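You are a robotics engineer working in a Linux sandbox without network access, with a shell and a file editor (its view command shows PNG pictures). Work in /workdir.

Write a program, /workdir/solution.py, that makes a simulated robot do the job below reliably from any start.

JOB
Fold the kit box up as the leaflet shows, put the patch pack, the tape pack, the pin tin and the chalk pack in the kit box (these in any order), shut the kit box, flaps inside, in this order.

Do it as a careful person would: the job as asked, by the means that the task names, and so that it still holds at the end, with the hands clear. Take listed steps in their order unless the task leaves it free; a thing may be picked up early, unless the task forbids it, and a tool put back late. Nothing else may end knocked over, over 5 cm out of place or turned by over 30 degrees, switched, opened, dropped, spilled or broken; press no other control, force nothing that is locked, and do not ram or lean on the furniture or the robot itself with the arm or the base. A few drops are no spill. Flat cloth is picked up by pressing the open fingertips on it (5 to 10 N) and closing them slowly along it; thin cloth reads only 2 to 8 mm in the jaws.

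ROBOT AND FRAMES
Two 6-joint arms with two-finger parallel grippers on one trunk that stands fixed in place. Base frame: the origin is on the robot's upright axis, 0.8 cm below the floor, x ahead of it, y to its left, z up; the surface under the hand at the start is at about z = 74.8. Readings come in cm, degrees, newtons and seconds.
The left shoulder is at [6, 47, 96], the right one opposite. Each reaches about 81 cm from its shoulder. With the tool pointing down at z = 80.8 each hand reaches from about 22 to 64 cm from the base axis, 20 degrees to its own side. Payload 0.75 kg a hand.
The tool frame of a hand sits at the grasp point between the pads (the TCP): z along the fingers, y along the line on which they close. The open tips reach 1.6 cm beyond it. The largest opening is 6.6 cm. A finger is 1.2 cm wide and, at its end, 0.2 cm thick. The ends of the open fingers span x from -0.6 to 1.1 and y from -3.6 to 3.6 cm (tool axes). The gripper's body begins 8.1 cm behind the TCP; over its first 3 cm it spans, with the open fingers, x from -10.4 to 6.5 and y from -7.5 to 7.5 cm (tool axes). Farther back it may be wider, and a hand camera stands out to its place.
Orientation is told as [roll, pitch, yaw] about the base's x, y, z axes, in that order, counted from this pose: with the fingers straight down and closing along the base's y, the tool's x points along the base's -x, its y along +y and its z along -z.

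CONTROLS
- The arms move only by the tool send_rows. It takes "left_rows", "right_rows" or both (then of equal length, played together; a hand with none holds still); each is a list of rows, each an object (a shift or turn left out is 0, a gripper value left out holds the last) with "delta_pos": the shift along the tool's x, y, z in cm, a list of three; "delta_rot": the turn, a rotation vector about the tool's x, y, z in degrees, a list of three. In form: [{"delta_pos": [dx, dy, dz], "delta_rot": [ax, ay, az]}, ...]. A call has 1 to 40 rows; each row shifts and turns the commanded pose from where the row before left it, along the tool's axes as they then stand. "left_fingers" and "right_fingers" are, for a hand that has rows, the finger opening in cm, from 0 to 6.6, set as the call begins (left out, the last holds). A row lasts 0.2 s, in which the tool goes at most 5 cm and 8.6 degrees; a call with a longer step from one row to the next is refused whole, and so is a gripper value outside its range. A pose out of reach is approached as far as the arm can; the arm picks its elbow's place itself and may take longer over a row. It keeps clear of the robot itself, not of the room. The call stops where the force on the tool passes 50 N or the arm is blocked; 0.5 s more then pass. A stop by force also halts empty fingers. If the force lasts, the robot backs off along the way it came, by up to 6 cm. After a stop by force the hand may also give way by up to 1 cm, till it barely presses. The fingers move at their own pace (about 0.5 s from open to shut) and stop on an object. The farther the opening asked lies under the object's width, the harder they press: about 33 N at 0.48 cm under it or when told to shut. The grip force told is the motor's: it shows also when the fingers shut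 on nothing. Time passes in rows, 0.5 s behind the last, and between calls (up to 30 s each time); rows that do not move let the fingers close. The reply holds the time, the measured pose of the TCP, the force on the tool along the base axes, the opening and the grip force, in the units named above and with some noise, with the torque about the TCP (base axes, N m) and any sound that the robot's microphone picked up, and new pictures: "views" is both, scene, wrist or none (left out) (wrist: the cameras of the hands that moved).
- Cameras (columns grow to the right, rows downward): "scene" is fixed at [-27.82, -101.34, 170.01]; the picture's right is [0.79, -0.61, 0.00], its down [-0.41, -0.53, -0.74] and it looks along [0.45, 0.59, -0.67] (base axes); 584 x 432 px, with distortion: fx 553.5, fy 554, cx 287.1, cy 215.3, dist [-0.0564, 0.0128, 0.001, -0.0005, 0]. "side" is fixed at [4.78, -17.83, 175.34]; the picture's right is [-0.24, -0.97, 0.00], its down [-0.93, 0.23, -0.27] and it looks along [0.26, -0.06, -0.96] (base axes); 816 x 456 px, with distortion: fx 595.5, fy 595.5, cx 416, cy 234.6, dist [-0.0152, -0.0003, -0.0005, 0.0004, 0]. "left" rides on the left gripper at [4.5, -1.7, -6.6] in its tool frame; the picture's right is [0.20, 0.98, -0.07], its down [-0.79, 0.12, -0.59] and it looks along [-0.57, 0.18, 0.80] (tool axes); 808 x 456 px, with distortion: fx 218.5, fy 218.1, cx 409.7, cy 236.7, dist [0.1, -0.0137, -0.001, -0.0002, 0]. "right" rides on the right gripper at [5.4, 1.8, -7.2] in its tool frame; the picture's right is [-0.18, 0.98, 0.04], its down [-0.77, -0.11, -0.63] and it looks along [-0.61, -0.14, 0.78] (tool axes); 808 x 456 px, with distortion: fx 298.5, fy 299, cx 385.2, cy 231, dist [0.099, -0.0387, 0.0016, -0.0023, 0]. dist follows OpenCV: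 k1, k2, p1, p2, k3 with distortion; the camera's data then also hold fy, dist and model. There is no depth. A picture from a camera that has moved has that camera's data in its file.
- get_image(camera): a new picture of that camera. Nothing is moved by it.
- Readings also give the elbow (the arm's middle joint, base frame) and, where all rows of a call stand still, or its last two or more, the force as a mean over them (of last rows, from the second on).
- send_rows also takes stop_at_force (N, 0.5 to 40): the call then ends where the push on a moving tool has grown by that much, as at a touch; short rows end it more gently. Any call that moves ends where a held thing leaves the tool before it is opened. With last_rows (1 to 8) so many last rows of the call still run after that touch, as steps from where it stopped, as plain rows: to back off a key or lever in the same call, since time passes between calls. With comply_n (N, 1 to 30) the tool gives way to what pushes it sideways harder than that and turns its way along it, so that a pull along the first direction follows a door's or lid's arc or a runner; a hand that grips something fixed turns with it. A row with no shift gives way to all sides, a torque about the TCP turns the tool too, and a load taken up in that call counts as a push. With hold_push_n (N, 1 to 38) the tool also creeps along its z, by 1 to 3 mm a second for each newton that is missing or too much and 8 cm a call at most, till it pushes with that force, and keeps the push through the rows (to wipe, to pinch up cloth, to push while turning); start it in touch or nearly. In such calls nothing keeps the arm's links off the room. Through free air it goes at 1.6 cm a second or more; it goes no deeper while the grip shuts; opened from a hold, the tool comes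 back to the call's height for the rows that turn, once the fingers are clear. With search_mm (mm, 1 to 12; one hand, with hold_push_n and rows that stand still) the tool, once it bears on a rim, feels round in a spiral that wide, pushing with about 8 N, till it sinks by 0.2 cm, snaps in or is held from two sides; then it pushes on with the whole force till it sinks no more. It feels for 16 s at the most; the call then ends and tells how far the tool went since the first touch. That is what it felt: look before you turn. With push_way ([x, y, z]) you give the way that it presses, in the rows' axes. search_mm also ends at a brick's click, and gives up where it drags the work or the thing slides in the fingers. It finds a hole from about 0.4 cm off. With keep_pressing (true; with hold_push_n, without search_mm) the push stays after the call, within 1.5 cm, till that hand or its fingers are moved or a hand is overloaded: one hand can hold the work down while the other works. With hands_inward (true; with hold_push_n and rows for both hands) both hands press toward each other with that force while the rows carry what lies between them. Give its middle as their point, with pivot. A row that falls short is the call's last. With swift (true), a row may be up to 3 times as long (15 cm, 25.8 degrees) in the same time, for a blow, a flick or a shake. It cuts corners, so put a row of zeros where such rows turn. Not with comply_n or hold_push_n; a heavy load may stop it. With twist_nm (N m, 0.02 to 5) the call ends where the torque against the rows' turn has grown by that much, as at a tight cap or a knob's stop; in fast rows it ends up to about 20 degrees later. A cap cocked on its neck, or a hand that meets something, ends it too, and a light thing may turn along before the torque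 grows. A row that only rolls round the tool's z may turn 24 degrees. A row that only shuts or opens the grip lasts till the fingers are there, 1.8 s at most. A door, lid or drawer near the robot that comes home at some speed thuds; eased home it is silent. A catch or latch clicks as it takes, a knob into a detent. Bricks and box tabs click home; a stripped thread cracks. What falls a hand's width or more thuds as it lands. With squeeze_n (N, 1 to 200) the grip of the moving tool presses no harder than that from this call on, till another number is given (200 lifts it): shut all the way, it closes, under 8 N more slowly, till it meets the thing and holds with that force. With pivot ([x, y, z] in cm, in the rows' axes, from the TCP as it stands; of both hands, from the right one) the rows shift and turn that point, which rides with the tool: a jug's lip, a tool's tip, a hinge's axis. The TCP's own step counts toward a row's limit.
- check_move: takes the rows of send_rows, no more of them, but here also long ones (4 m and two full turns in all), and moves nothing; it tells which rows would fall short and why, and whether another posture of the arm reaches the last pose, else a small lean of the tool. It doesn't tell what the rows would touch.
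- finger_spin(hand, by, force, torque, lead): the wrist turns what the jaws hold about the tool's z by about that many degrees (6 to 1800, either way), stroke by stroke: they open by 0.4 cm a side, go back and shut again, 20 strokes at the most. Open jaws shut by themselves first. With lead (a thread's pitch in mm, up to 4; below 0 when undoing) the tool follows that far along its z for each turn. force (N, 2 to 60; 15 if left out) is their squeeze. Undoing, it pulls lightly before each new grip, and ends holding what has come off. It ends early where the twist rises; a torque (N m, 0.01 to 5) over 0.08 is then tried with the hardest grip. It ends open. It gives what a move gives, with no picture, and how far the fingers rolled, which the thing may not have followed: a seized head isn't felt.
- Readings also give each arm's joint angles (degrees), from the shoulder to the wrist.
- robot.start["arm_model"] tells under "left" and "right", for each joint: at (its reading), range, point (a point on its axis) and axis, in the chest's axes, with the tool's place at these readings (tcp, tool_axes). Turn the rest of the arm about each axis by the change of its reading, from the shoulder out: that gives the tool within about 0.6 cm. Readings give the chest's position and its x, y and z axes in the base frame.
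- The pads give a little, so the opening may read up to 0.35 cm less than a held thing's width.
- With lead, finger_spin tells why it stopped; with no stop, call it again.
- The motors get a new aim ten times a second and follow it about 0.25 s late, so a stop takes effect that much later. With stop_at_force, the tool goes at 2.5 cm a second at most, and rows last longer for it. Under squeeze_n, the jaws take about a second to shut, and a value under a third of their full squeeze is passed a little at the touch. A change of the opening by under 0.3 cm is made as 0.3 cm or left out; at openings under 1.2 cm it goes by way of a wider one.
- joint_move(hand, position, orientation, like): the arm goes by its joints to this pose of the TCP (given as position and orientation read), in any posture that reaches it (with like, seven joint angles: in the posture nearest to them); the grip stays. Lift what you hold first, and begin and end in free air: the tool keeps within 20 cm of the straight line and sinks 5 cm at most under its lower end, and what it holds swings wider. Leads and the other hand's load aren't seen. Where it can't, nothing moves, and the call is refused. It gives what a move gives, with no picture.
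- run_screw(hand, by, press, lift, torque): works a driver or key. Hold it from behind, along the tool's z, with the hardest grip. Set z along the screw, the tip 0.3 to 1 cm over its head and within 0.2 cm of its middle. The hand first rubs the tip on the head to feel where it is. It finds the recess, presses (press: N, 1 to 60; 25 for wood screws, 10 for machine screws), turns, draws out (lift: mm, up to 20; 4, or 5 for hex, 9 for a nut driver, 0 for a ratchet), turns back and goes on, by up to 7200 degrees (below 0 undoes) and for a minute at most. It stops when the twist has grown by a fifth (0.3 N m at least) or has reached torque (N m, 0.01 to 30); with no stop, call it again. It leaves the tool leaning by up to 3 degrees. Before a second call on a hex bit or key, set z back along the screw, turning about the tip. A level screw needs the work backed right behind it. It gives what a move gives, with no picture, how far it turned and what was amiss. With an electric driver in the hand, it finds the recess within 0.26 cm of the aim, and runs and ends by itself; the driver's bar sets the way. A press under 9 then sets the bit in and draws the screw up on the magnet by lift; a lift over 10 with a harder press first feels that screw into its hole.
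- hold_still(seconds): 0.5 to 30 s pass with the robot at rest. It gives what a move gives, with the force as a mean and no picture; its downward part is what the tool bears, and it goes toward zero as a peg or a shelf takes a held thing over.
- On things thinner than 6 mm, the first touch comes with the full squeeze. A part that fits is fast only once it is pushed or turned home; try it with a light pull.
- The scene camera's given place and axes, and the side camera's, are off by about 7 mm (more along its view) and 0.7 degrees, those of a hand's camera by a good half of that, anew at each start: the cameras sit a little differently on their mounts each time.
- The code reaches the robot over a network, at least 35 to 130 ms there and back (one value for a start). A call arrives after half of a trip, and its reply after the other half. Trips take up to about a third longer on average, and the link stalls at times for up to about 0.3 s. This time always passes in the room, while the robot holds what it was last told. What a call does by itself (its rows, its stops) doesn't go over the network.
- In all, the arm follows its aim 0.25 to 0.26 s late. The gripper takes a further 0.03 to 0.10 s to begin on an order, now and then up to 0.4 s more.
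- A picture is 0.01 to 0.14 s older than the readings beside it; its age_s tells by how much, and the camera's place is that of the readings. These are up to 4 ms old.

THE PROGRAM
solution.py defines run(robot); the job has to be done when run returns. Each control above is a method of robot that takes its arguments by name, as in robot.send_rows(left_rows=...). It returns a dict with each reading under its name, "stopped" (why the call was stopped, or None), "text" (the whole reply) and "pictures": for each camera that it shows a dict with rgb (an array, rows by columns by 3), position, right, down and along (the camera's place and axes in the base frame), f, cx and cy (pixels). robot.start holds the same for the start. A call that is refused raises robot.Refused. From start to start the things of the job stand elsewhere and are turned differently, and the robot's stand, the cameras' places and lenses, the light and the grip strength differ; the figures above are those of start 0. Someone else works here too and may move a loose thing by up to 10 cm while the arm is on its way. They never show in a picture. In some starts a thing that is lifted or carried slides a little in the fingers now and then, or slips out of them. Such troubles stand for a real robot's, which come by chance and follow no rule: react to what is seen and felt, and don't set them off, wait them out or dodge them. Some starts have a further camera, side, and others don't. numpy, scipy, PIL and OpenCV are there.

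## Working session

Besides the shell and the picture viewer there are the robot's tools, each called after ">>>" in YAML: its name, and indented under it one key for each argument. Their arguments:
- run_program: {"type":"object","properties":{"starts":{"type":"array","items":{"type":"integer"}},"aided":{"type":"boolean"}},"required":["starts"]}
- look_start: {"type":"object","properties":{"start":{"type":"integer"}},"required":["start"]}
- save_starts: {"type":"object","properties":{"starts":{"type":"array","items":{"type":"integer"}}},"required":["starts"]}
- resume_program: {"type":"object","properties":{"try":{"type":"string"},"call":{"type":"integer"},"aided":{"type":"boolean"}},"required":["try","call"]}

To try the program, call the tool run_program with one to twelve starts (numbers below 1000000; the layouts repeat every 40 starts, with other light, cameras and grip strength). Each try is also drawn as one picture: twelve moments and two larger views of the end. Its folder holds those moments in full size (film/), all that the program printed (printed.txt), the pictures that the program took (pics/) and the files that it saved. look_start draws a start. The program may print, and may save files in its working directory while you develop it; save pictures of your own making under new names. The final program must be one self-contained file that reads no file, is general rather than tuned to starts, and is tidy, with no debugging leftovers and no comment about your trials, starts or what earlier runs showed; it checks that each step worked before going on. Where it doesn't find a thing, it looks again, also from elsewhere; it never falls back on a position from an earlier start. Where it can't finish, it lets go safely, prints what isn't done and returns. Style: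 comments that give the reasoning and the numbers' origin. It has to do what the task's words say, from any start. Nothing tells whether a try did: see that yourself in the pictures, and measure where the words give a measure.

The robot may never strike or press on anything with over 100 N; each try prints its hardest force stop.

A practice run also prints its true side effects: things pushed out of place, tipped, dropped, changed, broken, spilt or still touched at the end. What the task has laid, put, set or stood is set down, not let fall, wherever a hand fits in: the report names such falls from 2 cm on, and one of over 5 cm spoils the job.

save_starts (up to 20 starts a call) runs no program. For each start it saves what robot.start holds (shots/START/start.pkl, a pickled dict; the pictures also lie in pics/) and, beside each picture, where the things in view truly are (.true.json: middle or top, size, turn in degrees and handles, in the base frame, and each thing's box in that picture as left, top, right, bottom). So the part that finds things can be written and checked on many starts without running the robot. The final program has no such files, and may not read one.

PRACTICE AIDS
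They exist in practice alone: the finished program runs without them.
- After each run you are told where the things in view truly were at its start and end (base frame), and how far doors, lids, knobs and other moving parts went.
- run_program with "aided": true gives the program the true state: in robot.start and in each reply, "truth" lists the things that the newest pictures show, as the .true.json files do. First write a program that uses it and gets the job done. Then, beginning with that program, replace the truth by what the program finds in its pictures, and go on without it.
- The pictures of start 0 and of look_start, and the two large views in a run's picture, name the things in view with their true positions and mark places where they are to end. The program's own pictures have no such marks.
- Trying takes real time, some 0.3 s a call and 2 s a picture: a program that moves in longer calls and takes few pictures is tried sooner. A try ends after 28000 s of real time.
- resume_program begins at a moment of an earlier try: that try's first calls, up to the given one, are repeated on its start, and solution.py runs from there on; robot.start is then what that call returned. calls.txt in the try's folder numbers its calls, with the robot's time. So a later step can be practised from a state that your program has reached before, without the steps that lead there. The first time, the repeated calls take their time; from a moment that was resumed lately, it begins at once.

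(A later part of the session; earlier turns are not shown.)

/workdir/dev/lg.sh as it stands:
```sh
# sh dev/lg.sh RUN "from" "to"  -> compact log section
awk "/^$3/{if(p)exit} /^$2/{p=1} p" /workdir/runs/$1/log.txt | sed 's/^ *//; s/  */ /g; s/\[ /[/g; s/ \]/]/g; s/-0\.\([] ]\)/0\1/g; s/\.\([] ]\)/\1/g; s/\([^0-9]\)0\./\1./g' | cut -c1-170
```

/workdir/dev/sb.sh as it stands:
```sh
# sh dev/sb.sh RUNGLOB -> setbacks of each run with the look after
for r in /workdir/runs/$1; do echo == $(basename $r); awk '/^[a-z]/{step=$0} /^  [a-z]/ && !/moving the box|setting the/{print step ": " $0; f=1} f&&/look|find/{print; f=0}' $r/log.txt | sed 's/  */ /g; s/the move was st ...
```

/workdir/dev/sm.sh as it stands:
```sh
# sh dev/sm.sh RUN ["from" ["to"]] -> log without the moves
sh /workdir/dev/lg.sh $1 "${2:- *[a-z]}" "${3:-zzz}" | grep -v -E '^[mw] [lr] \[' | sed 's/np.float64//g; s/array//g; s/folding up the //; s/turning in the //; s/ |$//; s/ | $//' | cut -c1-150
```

>>> run_program:
  starts: [201,228,219,125,136,232,234,235,237,239]
  aided: true

```text
start 201: the program ran to its end; ended at 2592 s after 1308 calls; force stops 0; side effects: none; picture: runs/098_start201/film.png
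truly, at the start (base frame, cm): kit box middle [36.5, -26.4, 73.4], turned 165.0 degrees; patch pack middle [54.2, 13.0, 74.3], turned -117.0 degrees; kit box inside top [36.4, -26.5, 73.6], turned 165.0 degrees; tape pack middle [47.8, 7.9, 74.2], turned -12.0 degrees; pin tin middle [30.7, 6.1, 74.3], turned 36.0 degrees; chalk pack middle [37.5, -3.2, 74.2], turned 74.0 degrees; kit box right side middle [25.5, -23.5, 73.4], turned to -0.0 degrees (shut 90.0, open 0.0); kit box front wall middle [39.2, -15.9, 73.4], turned to -0.0 degrees (shut 90.0, open 0.0); kit box wall top middle [40.0, -13.0, 73.4], turned to -0.0 degrees (shut 90.0, open 0.0); kit box right front ear middle [28.3, -13.1, 73.4], turned to -0.0 degrees (shut 90.0, open 0.0); kit box back wall middle [33.7, -36.9, 73.4], turned to -0.0 degrees (shut 90.0, open 0.0); kit box left side middle [47.4, -29.3, 73.4], turned to -0.0 degrees (shut 90.0, open 0.0); kit box inner wall middle [40.7, -10.2, 73.4], turned to -0.0 degrees (shut 90.0, open 0.0); kit box right back ear middle [22.8, -33.9, 73.4], turned to 0.0 degrees (shut 90.0, open 0.0); kit box left front ear middle [50.1, -18.9, 73.4], turned to -0.0 degrees (shut 90.0, open 0.0); leaflet middle [62.8, -26.4, 86.6], turned -102.0 degrees
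truly, at the end (base frame, cm): kit box middle [41.2, -10.7, 73.4], turned 155.0 degrees; reel rod middle [47.2, 42.6, 80.4], turned 87.0 degrees; rod collar middle [37.6, 36.1, 73.8], turned 72.0 degrees; side wall middle [50.9, 28.0, 79.0], turned -76.0 degrees; reel rod middle [56.4, 42.2, 80.4], turned 87.0 degrees; kit box back wall middle [37.7, -18.1, 76.1], turned to 90.5 degrees (shut 90.0, open 0.0); rod block middle [51.8, 42.4, 74.7], turned -93.0 degrees; side wall middle [52.2, 22.5, 79.0], turned -76.0 degrees; slotted block middle [51.6, 25.3, 74.4], turned -76.0 degrees; kit box lid middle [41.0, -11.1, 78.4], turned to 92.3 degrees (shut 90.0, open 0.0)
truly, parts that move: kit box right side turns from 90 (shut) to 0 (open) degrees: -0 at the start, -0 to 137.1 on the way, 89.7 at the end; kit box front wall turns from 90 (shut) to 0 (open) degrees: -0 at the start, -0.1 to 93.7 on the way, 89.5 at the end; kit box wall top turns from 90 (shut) to 0 (open) degrees: -0 at the start, -0.5 to 94 on the way, 90.6 at the end; kit box right front ear turns from 90 (shut) to 0 (open) degrees: -0 at the start, -5.2 to 159.5 on the way, 89.6 at the end; kit box back wall turns from 90 (shut) to 0 (open) degrees: -0 at the start, -1.5 to 90.6 on the way, 90.5 at the end; kit box left side turns from 90 (shut) to 0 (open) degrees: -0 at the start, -0 to 141.9 on the way, 89.8 at the end; kit box inner wall turns from 90 (shut) to 0 (open) degrees: -0 at the start, -0.4 to 139.7 on the way, 88.6 at the end; kit box right back ear turns from 90 (shut) to 0 (open) degrees: 0 at the start, -5.1 to 159.2 on the way, 94.1 at the end
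The kit box is folded, packed and shut.
sim 2591 real 2848 MB 419

start 228: the program ran to its end; ended at 2456 s after 1257 calls; force stops 0; side effects: none; picture: runs/098_start228/film.png
truly, at the start (base frame, cm): kit box middle [35.8, -18.2, 74.4], turned -174.0 degrees; patch pack middle [57.1, 15.5, 75.2], turned -70.0 degrees; kit box inside top [35.8, -18.3, 74.5], turned -174.0 degrees; tape pack middle [47.3, 20.6, 75.1], turned -81.0 degrees; pin tin middle [32.3, 16.5, 75.2], turned -148.0 degrees; chalk pack middle [44.8, 7.9, 75.3], turned 163.0 degrees; kit box front wall middle [34.7, -7.4, 74.4], turned to -0.0 degrees (shut 90.0, open 0.0); kit box wall top middle [34.4, -4.4, 74.4], turned to -0.0 degrees (shut 90.0, open 0.0); kit box inner wall middle [34.1, -1.5, 74.4], turned to -0.0 degrees (shut 90.0, open 0.0); kit box right front ear middle [23.4, -8.6, 74.4], turned to -0.0 degrees (shut 90.0, open 0.0); kit box left front ear middle [45.9, -6.3, 74.4], turned to -0.0 degrees (shut 90.0, open 0.0); side wall middle [47.9, 29.7, 79.9], turned -107.0 degrees; kit box right side middle [24.5, -19.3, 74.4], turned to 0.0 degrees (shut 90.0, open 0.0); kit box left side middle [47.0, -17.0, 74.4], turned to -0.0 degrees (shut 90.0, open 0.0); side wall middle [49.5, 35.0, 79.9], turned -107.0 degrees; kit box back wall middle [36.9, -28.9, 74.4], turned to -0.0 degrees (shut 90.0, open 0.0)
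truly, at the end (base frame, cm): reel rod middle [42.6, 46.0, 81.6], turned 81.0 degrees; rod collar middle [30.9, 44.2, 74.8], turned 74.0 degrees; rod collar middle [34.8, 50.8, 74.8], turned 125.0 degrees; side wall middle [47.9, 29.7, 79.9], turned -107.0 degrees; side wall middle [49.5, 35.0, 79.9], turned -107.0 degrees; reel rod middle [51.9, 44.4, 81.6], turned 81.0 degrees; rod block middle [47.3, 45.2, 75.7], turned -99.0 degrees; slotted block middle [48.7, 32.3, 75.4], turned -107.0 degrees; kit box back wall middle [34.8, -10.7, 77.1], turned to 90.5 degrees (shut 90.0, open 0.0); dispenser base middle [50.4, 59.6, 75.5], turned -94.0 degrees
truly, parts that move: kit box front wall turns from 90 (shut) to 0 (open) degrees: -0 at the start, -0.1 to 93.4 on the way, 89.5 at the end; kit box wall top turns from 90 (shut) to 0 (open) degrees: -0 at the start, -0.3 to 93.9 on the way, 92.1 at the end; kit box inner wall turns from 90 (shut) to 0 (open) degrees: -0 at the start, -0.5 to 128.7 on the way, 87.2 at the end; kit box right front ear turns from 90 (shut) to 0 (open) degrees: -0 at the start, -14 to 170.8 on the way, 89.6 at the end; kit box left front ear turns from 90 (shut) to 0 (open) degrees: -0 at the start, -6 to 156.7 on the way, 89.6 at the end; kit box right side turns from 90 (shut) to 0 (open) degrees: 0 at the start, 0 to 141.4 on the way, 89.8 at the end; kit box left side turns from 90 (shut) to 0 (open) degrees: -0 at the start, -0 to 137.5 on the way, 89.7 at the end; kit box back wall turns from 90 (shut) to 0 (open) degrees: -0 at the start, -1 to 90.7 on the way, 90.5 at the end
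The kit box is folded, packed and shut.
sim 2456 real 2755 MB 421

start 219: the program ran to its end; ended at 2286 s after 1216 calls; force stops 1, the hardest at 50 N; side effects: none; picture: runs/098_start219/film.png
truly, at the start (base frame, cm): kit box middle [35.6, -14.2, 74.2], turned 165.0 degrees; patch pack middle [47.4, 33.1, 75.0], turned 114.0 degrees; kit box inside top [35.6, -14.4, 74.3], turned 165.0 degrees; tape pack middle [58.4, 13.5, 74.9], turned 92.0 degrees; pin tin middle [33.9, 19.2, 75.1], turned -66.0 degrees; chalk pack middle [47.8, 23.6, 75.0], turned 128.0 degrees; side wall middle [51.7, 42.0, 80.0], turned -96.0 degrees; kit box front wall middle [38.5, -3.8, 74.2], turned to -0.0 degrees (shut 90.0, open 0.0); kit box wall top middle [39.3, -0.9, 74.2], turned to -0.0 degrees (shut 90.0, open 0.0); kit box right front ear middle [27.6, -0.9, 74.2], turned to -0.0 degrees (shut 90.0, open 0.0); kit box right side middle [24.7, -11.2, 74.2], turned to -0.0 degrees (shut 90.0, open 0.0); kit box inner wall middle [40.1, 1.9, 74.2], turned to -0.0 degrees (shut 90.0, open 0.0); kit box left front ear middle [49.4, -6.9, 74.2], turned to -0.0 degrees (shut 90.0, open 0.0); side wall middle [52.3, 47.8, 80.0], turned -96.0 degrees; kit box left side middle [46.5, -17.2, 74.2], turned to -0.0 degrees (shut 90.0, open 0.0); slotted block middle [52.0, 44.9, 75.2], turned -96.0 degrees
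truly, at the end (base frame, cm): kit box inside top [38.7, -4.3, 74.3], turned 145.0 degrees; rod collar middle [37.0, 50.4, 74.5], turned 86.0 degrees; side wall middle [51.7, 42.0, 80.0], turned -96.0 degrees; side wall middle [52.3, 47.8, 80.0], turned -96.0 degrees; reel rod middle [49.5, 56.4, 80.9], turned 90.0 degrees; rod collar middle [40.7, 59.7, 74.5], turned 109.0 degrees; slotted block middle [52.0, 44.9, 75.2], turned -96.0 degrees; kit box back wall middle [34.2, -10.8, 76.9], turned to 90.6 degrees (shut 90.0, open 0.0)
truly, parts that move: kit box front wall turns from 90 (shut) to 0 (open) degrees: -0 at the start, -0.1 to 91.8 on the way, 89.5 at the end; kit box wall top turns from 90 (shut) to 0 (open) degrees: -0 at the start, -0.4 to 91.7 on the way, 90 at the end; kit box right front ear turns from 90 (shut) to 0 (open) degrees: -0 at the start, -7.4 to 162 on the way, 89.6 at the end; kit box right side turns from 90 (shut) to 0 (open) degrees: -0 at the start, -0 to 138.2 on the way, 89.5 at the end; kit box inner wall turns from 90 (shut) to 0 (open) degrees: -0 at the start, -0.3 to 128.7 on the way, 89.2 at the end; kit box left front ear turns from 90 (shut) to 0 (open) degrees: -0 at the start, -4.6 to 161.3 on the way, 89.6 at the end; kit box left side turns from 90 (shut) to 0 (open) degrees: -0 at the start, -0 to 136.8 on the way, 89.5 at the end; kit box back wall turns from 90 (shut) to 0 (open) degrees: -0 at the start, -1.5 to 90.6 on the way, 90.6 at the end
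The kit box is folded, packed and shut.
sim 2286 real 2563 MB 421

start 125: the program ran to its end; ended at 2490 s after 1310 calls; force stops 0; side effects: none; picture: runs/098_start125/film.png
truly, at the start (base frame, cm): kit box middle [42.7, -12.5, 75.1], turned 160.0 degrees; patch pack middle [47.2, 18.7, 75.9], turned 76.0 degrees; kit box inside top [42.6, -12.6, 75.3], turned 160.0 degrees; tape pack middle [53.5, 31.0, 75.8], turned -157.0 degrees; pin tin middle [38.8, 21.2, 76.0], turned -86.0 degrees; chalk pack middle [37.7, 10.1, 75.8], turned 64.0 degrees; side wall middle [38.3, 38.9, 81.2], turned -66.0 degrees; kit box right side middle [32.0, -8.6, 75.1], turned to -0.0 degrees (shut 90.0, open 0.0); kit box right back ear middle [28.4, -18.7, 75.1], turned to 0.0 degrees (shut 90.0, open 0.0); side wall middle [35.8, 44.4, 81.2], turned -66.0 degrees; kit box right front ear middle [35.7, 1.5, 75.1], turned to -0.0 degrees (shut 90.0, open 0.0); slotted block middle [37.0, 41.7, 76.2], turned -66.0 degrees; kit box inner wall middle [48.4, 3.3, 75.1], turned to -0.0 degrees (shut 90.0, open 0.0); kit box back wall middle [39.0, -22.6, 75.1], turned to -0.0 degrees (shut 90.0, open 0.0); kit box wall top middle [47.4, 0.5, 75.1], turned to -0.0 degrees (shut 90.0, open 0.0); kit box right lid wing middle [25.8, -29.2, 75.1], turned to 0.0 degrees (shut 90.0, open 0.0)
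truly, at the end (base frame, cm): kit box middle [37.4, -6.2, 75.1], turned 142.0 degrees; kit box inside top [37.3, -6.3, 75.3], turned 142.0 degrees; side wall middle [35.8, 44.4, 81.2], turned -66.0 degrees; side wall middle [38.3, 38.9, 81.2], turned -66.0 degrees; slotted block middle [37.0, 41.7, 76.2], turned -66.0 degrees; rod collar middle [20.9, 50.1, 75.4], turned 108.0 degrees; reel rod middle [47.1, 54.5, 81.5], turned 87.0 degrees; rod block middle [42.9, 54.7, 76.3], turned -93.0 degrees; kit box back wall middle [32.4, -12.6, 77.8], turned to 89.9 degrees (shut 90.0, open 0.0); dispenser base middle [35.7, 68.5, 76.2], turned -73.0 degrees; kit box left lid wing middle [43.8, -11.5, 78.0], turned to 88.0 degrees (shut 90.0, open 0.0); kit box left side middle [44.2, -11.6, 77.8], turned to 89.6 degrees (shut 90.0, open 0.0); kit box lid middle [37.1, -6.6, 80.1], turned to 92.6 degrees (shut 90.0, open 0.0)
truly, parts that move: kit box right side turns from 90 (shut) to 0 (open) degrees: -0 at the start, -0 to 136.9 on the way, 89.6 at the end; kit box right back ear turns from 90 (shut) to 0 (open) degrees: 0 at the start, -4.7 to 156.5 on the way, 91.8 at the end; kit box right front ear turns from 90 (shut) to 0 (open) degrees: -0 at the start, -4.7 to 162.9 on the way, 89.6 at the end; kit box inner wall turns from 90 (shut) to 0 (open) degrees: -0 at the start, -0.3 to 127.7 on the way, 90.6 at the end; kit box back wall turns from 90 (shut) to 0 (open) degrees: -0 at the start, -0.2 to 90.6 on the way, 89.9 at the end; kit box wall top turns from 90 (shut) to 0 (open) degrees: -0 at the start, -0.5 to 90.1 on the way, 88.7 at the end; kit box right lid wing turns from 90 (shut) to 0 (open) degrees: 0 at the start, 0 to 107.3 on the way, 88 at the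 end; kit box lid flap turns from 90 (shut) to 0 (open) degrees: 0 at the start, 0 to 152.8 on the way, 90.6 at the end
The kit box is folded, packed and shut.
sim 2490 real 2793 MB 421

start 136: the program ran to its end; ended at 2696 s after 1455 calls; force stops 0; side effects: none; picture: runs/098_start136/film.png
truly, at the start (base frame, cm): kit box middle [39.7, -24.1, 74.2], turned 161.0 degrees; patch pack middle [31.9, -0.3, 75.0], turned 6.0 degrees; kit box inside top [39.6, -24.3, 74.3], turned 161.0 degrees; tape pack middle [54.1, 15.1, 74.9], turned -68.0 degrees; pin tin middle [33.1, 12.0, 75.0], turned 61.0 degrees; chalk pack middle [47.9, 8.7, 74.9], turned 109.0 degrees; kit box right side middle [29.0, -20.5, 74.2], turned to -0.0 degrees (shut 90.0, open 0.0); kit box front wall middle [43.2, -13.9, 74.2], turned to -0.0 degrees (shut 90.0, open 0.0); kit box right front ear middle [32.5, -10.3, 74.2], turned to -0.0 degrees (shut 90.0, open 0.0); kit box back wall middle [36.2, -34.4, 74.2], turned to -0.0 degrees (shut 90.0, open 0.0); kit box right back ear middle [25.5, -30.7, 74.2], turned to 0.0 degrees (shut 90.0, open 0.0); side wall middle [48.5, 26.5, 80.1], turned -70.0 degrees; kit box wall top middle [44.2, -11.0, 74.2], turned to -0.0 degrees (shut 90.0, open 0.0); kit box left side middle [50.4, -27.8, 74.2], turned to -0.0 degrees (shut 90.0, open 0.0); kit box inner wall middle [45.1, -8.3, 74.2], turned to -0.0 degrees (shut 90.0, open 0.0); side wall middle [46.5, 32.1, 80.1], turned -70.0 degrees
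truly, at the end (base frame, cm): kit box middle [42.8, -0.8, 74.2], turned 142.0 degrees; patch pack middle [39.6, 0.9, 75.3], turned 135.0 degrees; tape pack middle [43.6, 4.1, 75.2], turned -45.0 degrees; pin tin middle [49.6, 0.0, 75.3], turned 9.0 degrees; chalk pack middle [46.5, -4.0, 75.2], turned 56.0 degrees; reel rod middle [42.1, 40.3, 81.1], turned 103.0 degrees; rod collar middle [30.8, 34.3, 74.5], turned 85.0 degrees; rod collar middle [29.2, 41.8, 74.5], turned 114.0 degrees; side wall middle [46.5, 32.1, 80.1], turned -70.0 degrees; reel rod middle [51.1, 42.4, 81.1], turned 103.0 degrees; side wall middle [48.5, 26.5, 80.1], turned -70.0 degrees; rod block middle [46.6, 41.4, 75.5], turned -77.0 degrees; slotted block middle [47.5, 29.3, 75.2], turned -70.0 degrees; dispenser base middle [50.5, 56.7, 75.2], turned -83.0 degrees; kit box right lid wing middle [36.0, 3.9, 80.5], turned to 87.4 degrees (shut 90.0, open 0.0); kit box right front ear middle [43.0, 8.9, 76.9], turned to 89.6 degrees (shut 90.0, open 0.0)
truly, parts that move: kit box right side turns from 90 (shut) to 0 (open) degrees: -0 at the start, -0 to 138.9 on the way, 89.1 at the end; kit box front wall turns from 90 (shut) to 0 (open) degrees: -0 at the start, -0.8 to 90.5 on the way, 89.5 at the end; kit box right front ear turns from 90 (shut) to 0 (open) degrees: -0 at the start, -8.8 to 159.7 on the way, 89.6 at the end; kit box back wall turns from 90 (shut) to 0 (open) degrees: -0 at the start, -0.7 to 90.6 on the way, 85.4 at the end; kit box right back ear turns from 90 (shut) to 0 (open) degrees: 0 at the start, -8.8 to 155.4 on the way, 89.3 at the end; kit box wall top turns from 90 (shut) to 0 (open) degrees: -0 at the start, -0.3 to 91 on the way, 88.9 at the end; kit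 box left side turns from 90 (shut) to 0 (open) degrees: -0 at the start, -0 to 139.8 on the way, 89.1 at the end; kit box inner wall turns from 90 (shut) to 0 (open) degrees: -0 at the start, -0.4 to 129.9 on the way, 90.3 at the end
Stopped: shutting the lid did not succeed. Not done: shutting the lid.
sim 2696 real 3182 MB 421

start 232: the program ran to its end; ended at 2423 s after 1235 calls; force stops 0; side effects: none; picture: runs/098_start232/film.png
truly, at the start (base frame, cm): kit box middle [35.8, -15.2, 73.8], turned 151.0 degrees; patch pack middle [52.6, 3.9, 74.6], turned -17.0 degrees; kit box inside top [35.7, -15.4, 74.0], turned 151.0 degrees; tape pack middle [50.2, 23.6, 74.5], turned -67.0 degrees; pin tin middle [44.2, 14.8, 74.7], turned -93.0 degrees; chalk pack middle [59.8, 9.4, 74.7], turned -93.0 degrees; kit box right front ear middle [31.2, -0.3, 73.8], turned to -0.0 degrees (shut 90.0, open 0.0); kit box inner wall middle [44.0, -0.6, 73.8], turned to -0.0 degrees (shut 90.0, open 0.0); kit box right side middle [25.9, -9.7, 73.8], turned to -0.0 degrees (shut 90.0, open 0.0); side wall middle [47.3, 34.1, 79.9], turned -76.0 degrees; kit box wall top middle [42.5, -3.2, 73.8], turned to -0.0 degrees (shut 90.0, open 0.0); kit box front wall middle [41.1, -5.8, 73.8], turned to -0.0 degrees (shut 90.0, open 0.0); kit box right back ear middle [20.7, -19.1, 73.8], turned to 0.0 degrees (shut 90.0, open 0.0); side wall middle [45.8, 40.0, 79.9], turned -76.0 degrees; slotted block middle [46.5, 37.1, 74.9], turned -76.0 degrees; kit box back wall middle [30.5, -24.7, 73.8], turned to -0.0 degrees (shut 90.0, open 0.0)
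truly, at the end (base frame, cm): kit box inside top [39.0, -4.4, 74.0], turned 143.0 degrees; rod collar middle [33.4, 44.6, 74.2], turned 103.0 degrees; side wall middle [45.8, 40.0, 79.9], turned -76.0 degrees; side wall middle [47.3, 34.1, 79.9], turned -76.0 degrees; reel rod middle [48.1, 50.3, 81.1], turned 83.0 degrees; slotted block middle [46.5, 37.1, 74.9], turned -76.0 degrees; rod collar middle [35.8, 55.1, 74.2], turned 27.0 degrees; reel rod middle [57.6, 49.2, 81.1], turned 83.0 degrees; rod block middle [52.9, 49.7, 75.2], turned -97.0 degrees; kit box back wall middle [34.3, -10.8, 76.5], turned to 90.3 degrees (shut 90.0, open 0.0)
truly, parts that move: kit box right front ear turns from 90 (shut) to 0 (open) degrees: -0 at the start, -11.6 to 166.4 on the way, 89.6 at the end; kit box inner wall turns from 90 (shut) to 0 (open) degrees: -0 at the start, -0.5 to 137.8 on the way, 87 at the end; kit box right side turns from 90 (shut) to 0 (open) degrees: -0 at the start, -0 to 140.2 on the way, 89.7 at the end; kit box wall top turns from 90 (shut) to 0 (open) degrees: -0 at the start, -0.6 to 93.9 on the way, 92.3 at the end; kit box front wall turns from 90 (shut) to 0 (open) degrees: -0 at the start, -0.3 to 94.7 on the way, 89.5 at the end; kit box right back ear turns from 90 (shut) to 0 (open) degrees: 0 at the start, -11.6 to 157 on the way, 93.3 at the end; kit box back wall turns from 90 (shut) to 0 (open) degrees: -0 at the start, -1.3 to 90.6 on the way, 90.3 at the end; kit box lid flap turns from 90 (shut) to 0 (open) degrees: 0 at the start, 0 to 157.2 on the way, 93.8 at the end
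The kit box is folded, packed and shut.
sim 2422 real 2626 MB 421

start 234: the program ran to its end; ended at 2932 s after 1522 calls; force stops 0; side effects: none; picture: runs/098_start234/film.png
truly, at the start (base frame, cm): kit box middle [29.0, -16.9, 74.4], turned 177.0 degrees; patch pack middle [52.6, 1.5, 75.2], turned -119.0 degrees; kit box inside top [29.0, -17.1, 74.6], turned 177.0 degrees; tape pack middle [31.3, 9.8, 75.1], turned 49.0 degrees; pin tin middle [63.3, 11.3, 75.2], turned -40.0 degrees; chalk pack middle [35.3, 20.3, 75.2], turned 145.0 degrees; kit box front wall middle [29.6, -6.1, 74.4], turned to -0.0 degrees (shut 90.0, open 0.0); kit box right side middle [17.7, -16.4, 74.4], turned to 0.0 degrees (shut 90.0, open 0.0); kit box wall top middle [29.7, -3.1, 74.4], turned to -0.0 degrees (shut 90.0, open 0.0); kit box inner wall middle [29.9, -0.2, 74.4], turned to -0.0 degrees (shut 90.0, open 0.0); kit box right front ear middle [18.3, -5.6, 74.4], turned to -0.0 degrees (shut 90.0, open 0.0); kit box left side middle [40.4, -17.4, 74.4], turned to -0.0 degrees (shut 90.0, open 0.0); kit box left front ear middle [40.9, -6.7, 74.4], turned to -0.0 degrees (shut 90.0, open 0.0); kit box back wall middle [28.5, -27.7, 74.4], turned to -0.0 degrees (shut 90.0, open 0.0); kit box right back ear middle [17.2, -27.1, 74.4], turned to 0.0 degrees (shut 90.0, open 0.0); kit box left back ear middle [39.8, -28.2, 74.4], turned to 0.0 degrees (shut 90.0, open 0.0)
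truly, at the end (base frame, cm): kit box middle [35.4, 2.6, 74.4], turned -165.0 degrees; patch pack middle [35.0, 37.3, 75.2], turned -30.0 degrees; kit box inside top [35.5, 2.5, 74.6], turned -165.0 degrees; tape pack middle [40.9, 65.4, 75.1], turned -119.0 degrees; pin tin middle [35.1, 29.6, 75.2], turned 81.0 degrees; chalk pack middle [35.3, 20.3, 75.2], turned 145.0 degrees; kit box lid flap middle [40.9, -17.0, 90.9], turned to 93.2 degrees (shut 90.0, open 0.0); rod collar middle [34.1, 44.5, 74.7], turned 53.0 degrees; kit box right lid wing middle [30.9, -15.2, 85.2], turned to 62.5 degrees (shut 90.0, open 0.0); side wall middle [47.0, 28.7, 80.2], turned -142.0 degrees; rod collar middle [41.5, 46.3, 74.7], turned 27.0 degrees; side wall middle [51.6, 32.3, 80.2], turned -142.0 degrees; kit box lid middle [40.0, -13.9, 83.8], turned to 6.5 degrees (shut 90.0, open 0.0); reel rod middle [55.0, 42.3, 80.9], turned 36.0 degrees; slotted block middle [49.3, 30.5, 75.4], turned -142.0 degrees; kit box wall top middle [33.4, 10.2, 79.7], turned to 87.9 degrees (shut 90.0, open 0.0)
truly, parts that move: kit box front wall turns from 90 (shut) to 0 (open) degrees: -0 at the start, -0.1 to 90.5 on the way, 89.5 at the end; kit box right side turns from 90 (shut) to 0 (open) degrees: 0 at the start, 0 to 140.1 on the way, 89.1 at the end; kit box wall top turns from 90 (shut) to 0 (open) degrees: -0 at the start, -0.7 to 89.4 on the way, 87.9 at the end; kit box inner wall turns from 90 (shut) to 0 (open) degrees: -0 at the start, -0.4 to 136.1 on the way, 91.3 at the end; kit box right front ear turns from 90 (shut) to 0 (open) degrees: -0 at the start, -11.4 to 157.9 on the way, 89.6 at the end; kit box left side turns from 90 (shut) to 0 (open) degrees: -0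 at the start, -0 to 138.9 on the way, 89.1 at the end; kit box left front ear turns from 90 (shut) to 0 (open) degrees: -0 at the start, -8.9 to 155.7 on the way, 89.6 at the end; kit box back wall turns from 90 (shut) to 0 (open) degrees: -0 at the start, -0.6 to 90.6 on the way, 42.6 at the end
Stopped: packing the tape pack did not succeed. Not done: packing the tape pack; packing the pin tin; packing the patch pack; pack
sim 2931 real 2902 MB 422

start 235: the program ran to its end; ended at 2573 s after 1305 calls; force stops 0; side effects: none; picture: runs/098_start235/film.png
truly, at the start (base frame, cm): kit box middle [40.1, -10.4, 73.2], turned 156.0 degrees; patch pack middle [41.3, 19.3, 74.1], turned 140.0 degrees; kit box inside top [40.0, -10.6, 73.4], turned 156.0 degrees; tape pack middle [52.4, 31.6, 74.0], turned 14.0 degrees; pin tin middle [35.0, 16.0, 74.1], turned 93.0 degrees; chalk pack middle [48.7, 13.9, 74.1], turned 14.0 degrees; side wall middle [50.4, 43.1, 79.0], turned -41.0 degrees; side wall middle [45.9, 46.9, 79.0], turned -41.0 degrees; slotted block middle [48.2, 45.0, 74.2], turned -41.0 degrees; kit box right side middle [29.7, -5.9, 73.2], turned to -0.0 degrees (shut 90.0, open 0.0); kit box right back ear middle [25.4, -15.7, 73.2], turned to 0.0 degrees (shut 90.0, open 0.0); kit box back wall middle [35.7, -20.3, 73.2], turned to -0.0 degrees (shut 90.0, open 0.0); kit box right front ear middle [34.1, 4.0, 73.2], turned to -0.0 degrees (shut 90.0, open 0.0); rod collar middle [26.8, 48.9, 73.5], turned 146.0 degrees; reel rod middle [44.9, 57.9, 79.6], turned 77.0 degrees; kit box front wall middle [44.5, -0.5, 73.2], turned to -0.0 degrees (shut 90.0, open 0.0)
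truly, at the end (base frame, cm): kit box inside top [38.6, -4.3, 73.4], turned 144.0 degrees; rod collar middle [26.8, 48.9, 73.5], turned 146.0 degrees; side wall middle [45.9, 46.9, 79.0], turned -41.0 degrees; side wall middle [50.4, 43.1, 79.0], turned -41.0 degrees; reel rod middle [44.9, 57.9, 79.6], turned 77.0 degrees; slotted block middle [48.2, 45.0, 74.2], turned -41.0 degrees; rod block middle [40.8, 58.9, 74.4], turned -103.0 degrees; kit box back wall middle [33.8, -10.8, 75.9], turned to 89.3 degrees (shut 90.0, open 0.0)
truly, parts that move: kit box right side turns from 90 (shut) to 0 (open) degrees: -0 at the start, -0 to 140.9 on the way, 89.7 at the end; kit box right back ear turns from 90 (shut) to 0 (open) degrees: 0 at the start, -13.1 to 158.4 on the way, 92.5 at the end; kit box back wall turns from 90 (shut) to 0 (open) degrees: -0 at the start, -1.4 to 90.6 on the way, 89.3 at the end; kit box right front ear turns from 90 (shut) to 0 (open) degrees: -0 at the start, -13.1 to 158.1 on the way, 89.6 at the end; kit box front wall turns from 90 (shut) to 0 (open) degrees: -0 at the start, -0.1 to 91.3 on the way, 89.5 at the end; kit box wall top turns from 90 (shut) to 0 (open) degrees: -0 at the start, -0.5 to 88.4 on the way, 87.2 at the end; kit box left side turns from 90 (shut) to 0 (open) degrees: -0 at the start, -0 to 137.5 on the way, 89.7 at the end; kit box right lid wing turns from 90 (shut) to 0 (open) degrees: 0 at the start, 0 to 110.3 on the way, 88 at the end
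The kit box is folded, packed and shut.
sim 2572 real 2817 MB 421

start 237: the program ran to its end; ended at 2348 s after 1248 calls; force stops 1, the hardest at 50 N; side effects: none; picture: runs/098_start237/film.png
truly, at the start (base frame, cm): kit box middle [35.3, -21.4, 73.4], turned 158.0 degrees; patch pack middle [52.9, 6.3, 74.3], turned 151.0 degrees; kit box inside top [35.2, -21.5, 73.5], turned 158.0 degrees; tape pack middle [51.7, 20.9, 74.1], turned 84.0 degrees; pin tin middle [25.1, 26.0, 74.2], turned -134.0 degrees; chalk pack middle [29.8, 9.0, 74.2], turned -40.0 degrees; kit box right front ear middle [28.8, -7.2, 73.4], turned to -0.0 degrees (shut 90.0, open 0.0); kit box front wall middle [39.3, -11.3, 73.4], turned to -0.0 degrees (shut 90.0, open 0.0); kit box wall top middle [40.4, -8.6, 73.4], turned to -0.0 degrees (shut 90.0, open 0.0); kit box inner wall middle [41.5, -5.8, 73.4], turned to -0.0 degrees (shut 90.0, open 0.0); kit box right side middle [24.8, -17.1, 73.4], turned to -0.0 degrees (shut 90.0, open 0.0); kit box left front ear middle [49.8, -15.6, 73.4], turned to -0.0 degrees (shut 90.0, open 0.0); kit box left side middle [45.7, -25.6, 73.4], turned to -0.0 degrees (shut 90.0, open 0.0); side wall middle [47.2, 30.7, 79.5], turned -82.0 degrees; kit box right back ear middle [20.7, -27.1, 73.4], turned to 0.0 degrees (shut 90.0, open 0.0); kit box back wall middle [31.2, -31.4, 73.4], turned to -0.0 degrees (shut 90.0, open 0.0)
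truly, at the end (base frame, cm): kit box inside top [39.1, -3.7, 73.5], turned 146.0 degrees; reel rod middle [36.9, 50.1, 79.9], turned 61.0 degrees; rod collar middle [25.4, 44.3, 73.7], turned 111.0 degrees; reel rod middle [44.4, 45.9, 79.9], turned 61.0 degrees; rod collar middle [29.0, 48.1, 73.7], turned 70.0 degrees; side wall middle [46.4, 36.7, 79.5], turned -82.0 degrees; side wall middle [47.2, 30.7, 79.5], turned -82.0 degrees; rod block middle [40.7, 48.0, 74.6], turned -119.0 degrees; slotted block middle [46.8, 33.7, 74.4], turned -82.0 degrees; dispenser base middle [44.0, 63.1, 74.5], turned -98.0 degrees; kit box back wall middle [34.7, -10.3, 76.0], turned to 90.5 degrees (shut 90.0, open 0.0)
truly, parts that move: kit box right front ear turns from 90 (shut) to 0 (open) degrees: -0 at the start, -15.8 to 162.2 on the way, 89.6 at the end; kit box front wall turns from 90 (shut) to 0 (open) degrees: -0 at the start, -0.1 to 90.5 on the way, 89.5 at the end; kit box wall top turns from 90 (shut) to 0 (open) degrees: -0 at the start, -0.2 to 94.2 on the way, 92.4 at the end; kit box inner wall turns from 90 (shut) to 0 (open) degrees: -0 at the start, -0.3 to 130 on the way, 86.8 at the end; kit box right side turns from 90 (shut) to 0 (open) degrees: -0 at the start, -0 to 141.9 on the way, 89.7 at the end; kit box left front ear turns from 90 (shut) to 0 (open) degrees: -0 at the start, -9.8 to 156.6 on the way, 89.6 at the end; kit box left side turns from 90 (shut) to 0 (open) degrees: -0 at the start, -0 to 139.4 on the way, 89.7 at the end; kit box right back ear turns from 90 (shut) to 0 (open) degrees: 0 at the start, -15.7 to 159.9 on the way, 94.7 at the end
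The kit box is folded, packed and shut.
sim 2348 real 2605 MB 421

start 239: the program ran to its end; ended at 2583 s after 1345 calls; force stops 0; side effects: none; picture: runs/098_start239/film.png
truly, at the start (base frame, cm): kit box middle [40.2, -21.5, 74.7], turned 162.0 degrees; patch pack middle [50.4, 6.9, 75.6], turned -123.0 degrees; kit box inside top [40.1, -21.6, 74.8], turned 162.0 degrees; tape pack middle [37.5, 5.3, 75.5], turned -92.0 degrees; pin tin middle [39.9, 13.1, 75.6], turned 98.0 degrees; chalk pack middle [37.6, 23.6, 75.4], turned -37.0 degrees; kit box front wall middle [43.5, -11.2, 74.7], turned to -0.0 degrees (shut 90.0, open 0.0); kit box right side middle [29.4, -18.0, 74.7], turned to -0.0 degrees (shut 90.0, open 0.0); kit box wall top middle [44.4, -8.3, 74.7], turned to -0.0 degrees (shut 90.0, open 0.0); kit box right front ear middle [32.7, -7.8, 74.7], turned to -0.0 degrees (shut 90.0, open 0.0); kit box inner wall middle [45.3, -5.5, 74.7], turned to -0.0 degrees (shut 90.0, open 0.0); kit box back wall middle [36.9, -31.8, 74.7], turned to -0.0 degrees (shut 90.0, open 0.0); kit box left side middle [51.0, -24.9, 74.7], turned to -0.0 degrees (shut 90.0, open 0.0); kit box left front ear middle [54.2, -14.7, 74.7], turned to -0.0 degrees (shut 90.0, open 0.0); kit box right back ear middle [26.1, -28.3, 74.7], turned to 0.0 degrees (shut 90.0, open 0.0); kit box left back ear middle [47.7, -35.2, 74.7], turned to 0.0 degrees (shut 90.0, open 0.0)
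truly, at the end (base frame, cm): kit box middle [39.9, -5.3, 74.7], turned 143.0 degrees; kit box inside top [39.8, -5.5, 74.8], turned 143.0 degrees; rod collar middle [32.7, 42.4, 75.0], turned 50.0 degrees; reel rod middle [49.1, 39.5, 81.6], turned 96.0 degrees; rod collar middle [39.8, 48.2, 75.0], turned 138.0 degrees; side wall middle [54.8, 29.9, 80.4], turned -88.0 degrees; rod block middle [53.7, 40.0, 75.9], turned -84.0 degrees; reel rod middle [58.3, 40.5, 81.6], turned 96.0 degrees; side wall middle [55.0, 24.1, 80.4], turned -88.0 degrees; kit box back wall middle [34.9, -11.8, 77.3], turned to 89.0 degrees (shut 90.0, open 0.0); slotted block middle [54.9, 27.0, 75.7], turned -88.0 degrees; dispenser base middle [52.2, 56.6, 75.7], turned -104.0 degrees; kit box right back ear middle [30.7, -7.9, 77.3], turned to 93.6 degrees (shut 90.0, open 0.0); yellow ribbon reel middle [37.3, 69.5, 75.6], turned 129.0 degrees
truly, parts that move: kit box front wall turns from 90 (shut) to 0 (open) degrees: -0 at the start, -0.4 to 91.5 on the way, 89.5 at the end; kit box right side turns from 90 (shut) to 0 (open) degrees: -0 at the start, -0 to 138.7 on the way, 89.8 at the end; kit box wall top turns from 90 (shut) to 0 (open) degrees: -0 at the start, -2.1 to 93.9 on the way, 92.3 at the end; kit box right front ear turns from 90 (shut) to 0 (open) degrees: -0 at the start, -8.4 to 157.9 on the way, 89.6 at the end; kit box inner wall turns from 90 (shut) to 0 (open) degrees: -0 at the start, -0.1 to 128.2 on the way, 86.9 at the end; kit box back wall turns from 90 (shut) to 0 (open) degrees: -0 at the start, -0.7 to 90.6 on the way, 89 at the end; kit box left side turns from 90 (shut) to 0 (open) degrees: -0 at the start, -0 to 142.7 on the way, 89.8 at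 the end; kit box left front ear turns from 90 (shut) to 0 (open) degrees: -0 at the start, -17.5 to 157.7 on the way, 89.6 at the end
The kit box is folded, packed and shut.
sim 2583 real 2841 MB 421
```

```bash
cd /workdir && ls && ls runs 2>/dev/null | tail -20; sh dev/sb.sh '098*' 14
```

```text
__pycache__
dev
pics
runs
shots
solution.py
src
start0
097_start201
097_start215
097_start219
097_start220
097_start224
097_start227
097_start228
097_start229
097_start230
097_start231
098_start125
098_start136
098_start201
098_start219
098_start228
098_start232
098_start234
098_start235
098_start237
098_start239
== 098_start125
folding up the far side: a move fell short
 [318] look 0.92 [ 42.4 -12.3 -19.9] d[-0.4 0. -0.3] fs=27(24) |
turning in the near front ear: the patch pack is not properly between the fingers
 [1047] look 0.70 [ 36. -10.6 29.4] d[-0.1 -0.1 0.1] ns=83(80) nfe=-1(0) |
folding up the near wing: the panel's edge slipped off the finger
 [1485] look 0.72 [42.4 0. -7.5] d[-0.1 0. 0. ] nw=0(0) |
folding up the near wing:  row 1 (right hand): the held thing left the tool
 [1553] look 0.72 [42.4 -0.2 -7.2] d[ 0. -0.2 0.3] nw=31(30) |
folding up the far wing: the panel's edge slipped off the finger
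 [1654] look 0.66 [42.5 -0.2 -7.5] d[ 0.1 0.1 -0.4] fw=7(6) |
packing the tape pack:  row 7 (left hand): the held thing left the tool
 [2030] look 0.54 [38. 2.4 15. ] d[ 0.1 0.1 -0.2] |
packing the tape pack: a finger came down on the tape pack
 [2061] look 0.62 [38. 2.3 15.4] d[-0. -0.1 0.4] |
== 098_start136
bringing the lid's wings inside: the box seems to have been moved
 [2183] look 0.69 [ 39.2 -4.6 -35.9] d[-1. -1.3 -0.3] ba=40(38) li=19(22) tu=84(85) fw=63(62) nw=80(60) | B[ 0.6 -0.4 0.1] y-1 t0 
== 098_start201
bringing the lid's wings inside: a pose is out of the left hand's reach
 [2390] look 0.60 [ 39.9 -12.6 -28.2] d[ 0. -0.4 2.3] ba=47(42) li=3(6) tu=103(99) fw=68(67) nw=67(62) | B[0.1 0.1 0.2] y0 t0 tin2
== 098_start219
folding up the far side: a move fell short
 [300] look 0.95 [ 35.5 -14.4 -15.7] d[-0.4 0.1 0.4] fs=29(27) |
turning in the near back ear: the pin tin is not properly between the fingers
 [885] look 0.79 [ 40.3 -18.1 7.6] d[-0. 0. 0.] ns=80(81) nbe=0(-1) |
turning in the near front ear:  row 32 (left hand):  at 50 N 
 [1181] look 0.76 [40.2 6. -0.2] d[ 0. 0.1 -0. ] ns=80(79) nfe=63(61) |
folding up the tuck: a move fell short
 [1783] look 0.82 [38.1 2.5 15.5] d[-0.2 0.3 0. ] tu=35(32) |
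== 098_start228
folding up the inner: a move fell short
 [656] look 0.80 [ 38.9 -18.2 2.2] d[-0.5 -0.1 -1.2] in=24(21) |
folding up the far wing: the box seems to have been moved
 [1686] look 0.67 [41. -2.8 -7. ] d[-0.2 -0.1 0.2] fw=1(0) |
== 098_start232
folding up the near side: a move fell short
 [499] look 0.85 [ 36.4 -15.2 -29.4] d[ 0.8 -0.5 0.1] ns=25(26) |
folding up the inner: a move fell short
 [744] look 0.78 [ 34.5 -12.8 23.2] d[ 0.4 -0.9 0.7] in=24(23) |
== 098_start234
folding up the near wing: the box seems to have been moved
 [1571] look 0.77 [41.2 -3.9 -6. ] d[-0.2 0.1 0.3] nw=33(31) |
packing the tape pack: the tape pack is not properly between the fingers
 [2043] look 0.55 [35.9 2.2 14.7] d[-0.1 -0.1 -0.1] |
packing the tape pack: the tape pack is nowhere to be seen
 [2169] look 0.67 [36. 2.2 14.7] d[ 0. 0. -0.] |
packing the tape pack: the tape pack is nowhere to be seen
 [2295] look 0.66 [36. 2.2 14.7] d[-0. 0. 0.] |
packing the tape pack: the tape pack is nowhere to be seen
 [2420] look 0.67 [36. 2.2 14.7] d[ 0. -0. 0.] |
packing the tape pack: the tape pack is nowhere to be seen
 [2545] look 0.69 [36. 2.2 14.8] d[-0. -0. 0.1] |
packing the tape pack: the tape pack is nowhere to be seen
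 [2671] look 0.66 [36. 2.2 14.7] d[ 0. 0. -0.1] |
== 098_start235
packing the tape pack: the tape pack came down on something
 [1929] look 0.51 [38.2 3.7 14.7] d[ 0. -0.1 0.2] |
packing the tape pack: the tape pack came down on something
 [1984] look 0.53 [38.1 3.7 13.8] d[-0. 0. -0.9] |
packing the tape pack: the tape pack came down on something
 [2038] look 0.46 [38.2 3.4 12.6] d[ 0.1 -0.3 -1.1] |
packing the tape pack: the tape pack came down on something
 [2094] look 0.51 [38.1 3.3 11.9] d[-0.1 -0.1 -0.7] |
packing the tape pack: the tape pack came down on something
 [2148] look 0.51 [38.2 3.1 11.3] d[ 0. -0.2 -0.6] |
packing the tape pack: the tape pack came down on something
 [2202] look 0.49 [38.2 2.9 10.8] d[-0. -0.1 -0.6] | ba=39
== 098_start237
locking the front wall:  row 2 (right hand):  at 50 N 
 [1298] look 0.74 [ 42.2 -3. -17. ] d[ 0. -1.1 -2.1] fr=47(48) ri=1(0) in=64(63) fs=85(82) ns=85(84) |
== 098_start239
folding up the far side: the tape pack is not properly between the fingers
 [426] look 0.82 [ 40.2 -21.6 -17.7] d[ 0. -0.1 0.1] fs=0(0) |
```

```bash
cd /workdir && sh dev/sm.sh 098_start234 | tail -60 | cut -c1-260
```

```text
[1598] look .65 [45.7 1.8 -22.8] d[-.3 -.2 -.3]
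[1659] look .72 [45.8 1.8 -22.4] d[.1 0 .4] nw=63(62)
far wing
[1724] look .57 [45.3 2.3 -23.2] d[-.5 .4 -.8] fw=33(32)
[1776] look .67 [45.3 2.2 -23.3] d[0 0 0] fw=68(66)
tuck
[1837] look .66 [46.3 3.7 -24.2] d[1 1.4 -.9] tu=33(31)
[1888] look .59 [46.2 3.8 -24] d[-.1 .1 .2] tu=94(92)
raising the back wall and the lid
moving the box to [36.0, 2.0, 15.0]
[1933] look .59 [36 2.1 14.8] d[0 .1 -.2]
[1998] look .61 [36 2.3 14.7] d[0 .2 -.1] ba=45(42) li=1(6)
packing the tape pack
find ('tape pack',) {'within': 12} True ('ta', ([41.9, 55]), 61, 7.6, 3.9, 'd', ([-.1, 0]))
the tape pack is not properly between the fingers
[2043] look .55 [35.9 2.2 14.7] d[-.1 -.1 -.1]
find ('tape pack',) {'within': 12} False ('ta', ([41.9, 55]), 61, 7.6, 3.9, 'd', ([., 0]))
find ('tape pack',) {'within': 15} False ('ta', ([41.9, 55]), 61, 7.6, 3.9, 'd', ([., 0]))
find ('tape pack',) {} False ('ta', ([41.9, 55]), 61, 7.6, 3.9, 'd', ([., 0]))
find ('tape pack',) {} False ('ta', ([41.9, 55]), 61, 7.6, 3.9, 'd', ([., 0]))
the tape pack is nowhere to be seen
[2169] look .67 [36 2.2 14.7] d[0 0 0]
find ('tape pack',) {'within': 12} False ('ta', ([41.9, 55]), 61, 7.6, 3.9, 'd', ([., 0]))
find ('tape pack',) {'within': 15} False ('ta', ([41.9, 55]), 61, 7.6, 3.9, 'd', ([., 0]))
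find ('tape pack',) {} False ('ta', ([41.9, 55]), 61, 7.6, 3.9, 'd', ([., 0]))
find ('tape pack',) {} False ('ta', ([41.9, 55]), 61, 7.6, 3.9, 'd', ([., 0]))
the tape pack is nowhere to be seen
[2295] look .66 [36 2.2 14.7] d[0 0 0]
find ('tape pack',) {'within': 12} False ('ta', ([41.9, 55]), 61, 7.6, 3.9, 'd', ([., 0]))
find ('tape pack',) {'within': 15} False ('ta', ([41.9, 55]), 61, 7.6, 3.9, 'd', ([., 0]))
find ('tape pack',) {} False ('ta', ([41.9, 55]), 61, 7.6, 3.9, 'd', ([., 0]))
find ('tape pack',) {} False ('ta', ([41.9, 55]), 61, 7.6, 3.9, 'd', ([., 0]))
the tape pack is nowhere to be seen
[2420] look .67 [36 2.2 14.7] d[0 0 0]
find ('tape pack',) {'within': 12} False ('ta', ([41.9, 55]), 61, 7.6, 3.9, 'd', ([., 0]))
find ('tape pack',) {'within': 15} False ('ta', ([41.9, 55]), 61, 7.6, 3.9, 'd', ([., 0]))
find ('tape pack',) {} False ('ta', ([41.9, 55]), 61, 7.6, 3.9, 'd', ([., 0]))
find ('tape pack',) {} False ('ta', ([41.9, 55]), 61, 7.6, 3.9, 'd', ([., 0]))
the tape pack is nowhere to be seen
[2545] look .69 [36 2.2 14.8] d[0 0 .1]
find ('tape pack',) {'within': 12} False ('ta', ([41.9, 55]), 61, 7.6, 3.9, 'd', ([., 0]))
find ('tape pack',) {'within': 15} False ('ta', ([41.9, 55]), 61, 7.6, 3.9, 'd', ([., 0]))
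find ('tape pack',) {} False ('ta', ([41.9, 55]), 61, 7.6, 3.9, 'd', ([., 0]))
find ('tape pack',) {} False ('ta', ([41.9, 55]), 61, 7.6, 3.9, 'd', ([., 0]))
the tape pack is nowhere to be seen
[2671] look .66 [36 2.2 14.7] d[0 0 -.1]
find ('tape pack',) {'within': 12} False ('ta', ([41.9, 55]), 61, 7.6, 3.9, 'd', ([., 0]))
find ('tape pack',) {'within': 15} False ('ta', ([41.9, 55]), 61, 7.6, 3.9, 'd', ([., 0]))
find ('tape pack',) {} False ('ta', ([41.9, 55]), 61, 7.6, 3.9, 'd', ([., 0]))
find ('tape pack',) {} False ('ta', ([41.9, 55]), 61, 7.6, 3.9, 'd', ([., 0]))
the tape pack is nowhere to be seen
[2796] look .65 [36 2.2 14.7] d[0 0 0]
find ('tape pack',) {'within': 12} False ('ta', ([41.9, 55]), 61, 7.6, 3.9, 'd', ([., 0]))
find ('tape pack',) {'within': 15} False ('ta', ([41.9, 55]), 61, 7.6, 3.9, 'd', ([., 0]))
find ('tape pack',) {} False ('ta', ([41.9, 55]), 61, 7.6, 3.9, 'd', ([., 0]))
find ('tape pack',) {} False ('ta', ([41.9, 55]), 61, 7.6, 3.9, 'd', ([., 0]))
the tape pack is nowhere to be seen
[2922] look .66 [36 2.2 14.8] d[0 0 .2]
Stopped: packing the tape pack did not succeed Not done: packing the tape pack; packing the pin tin; packing the patch pack; packing the chalk pack; b
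sim 2931 real 2902 MB 422
```

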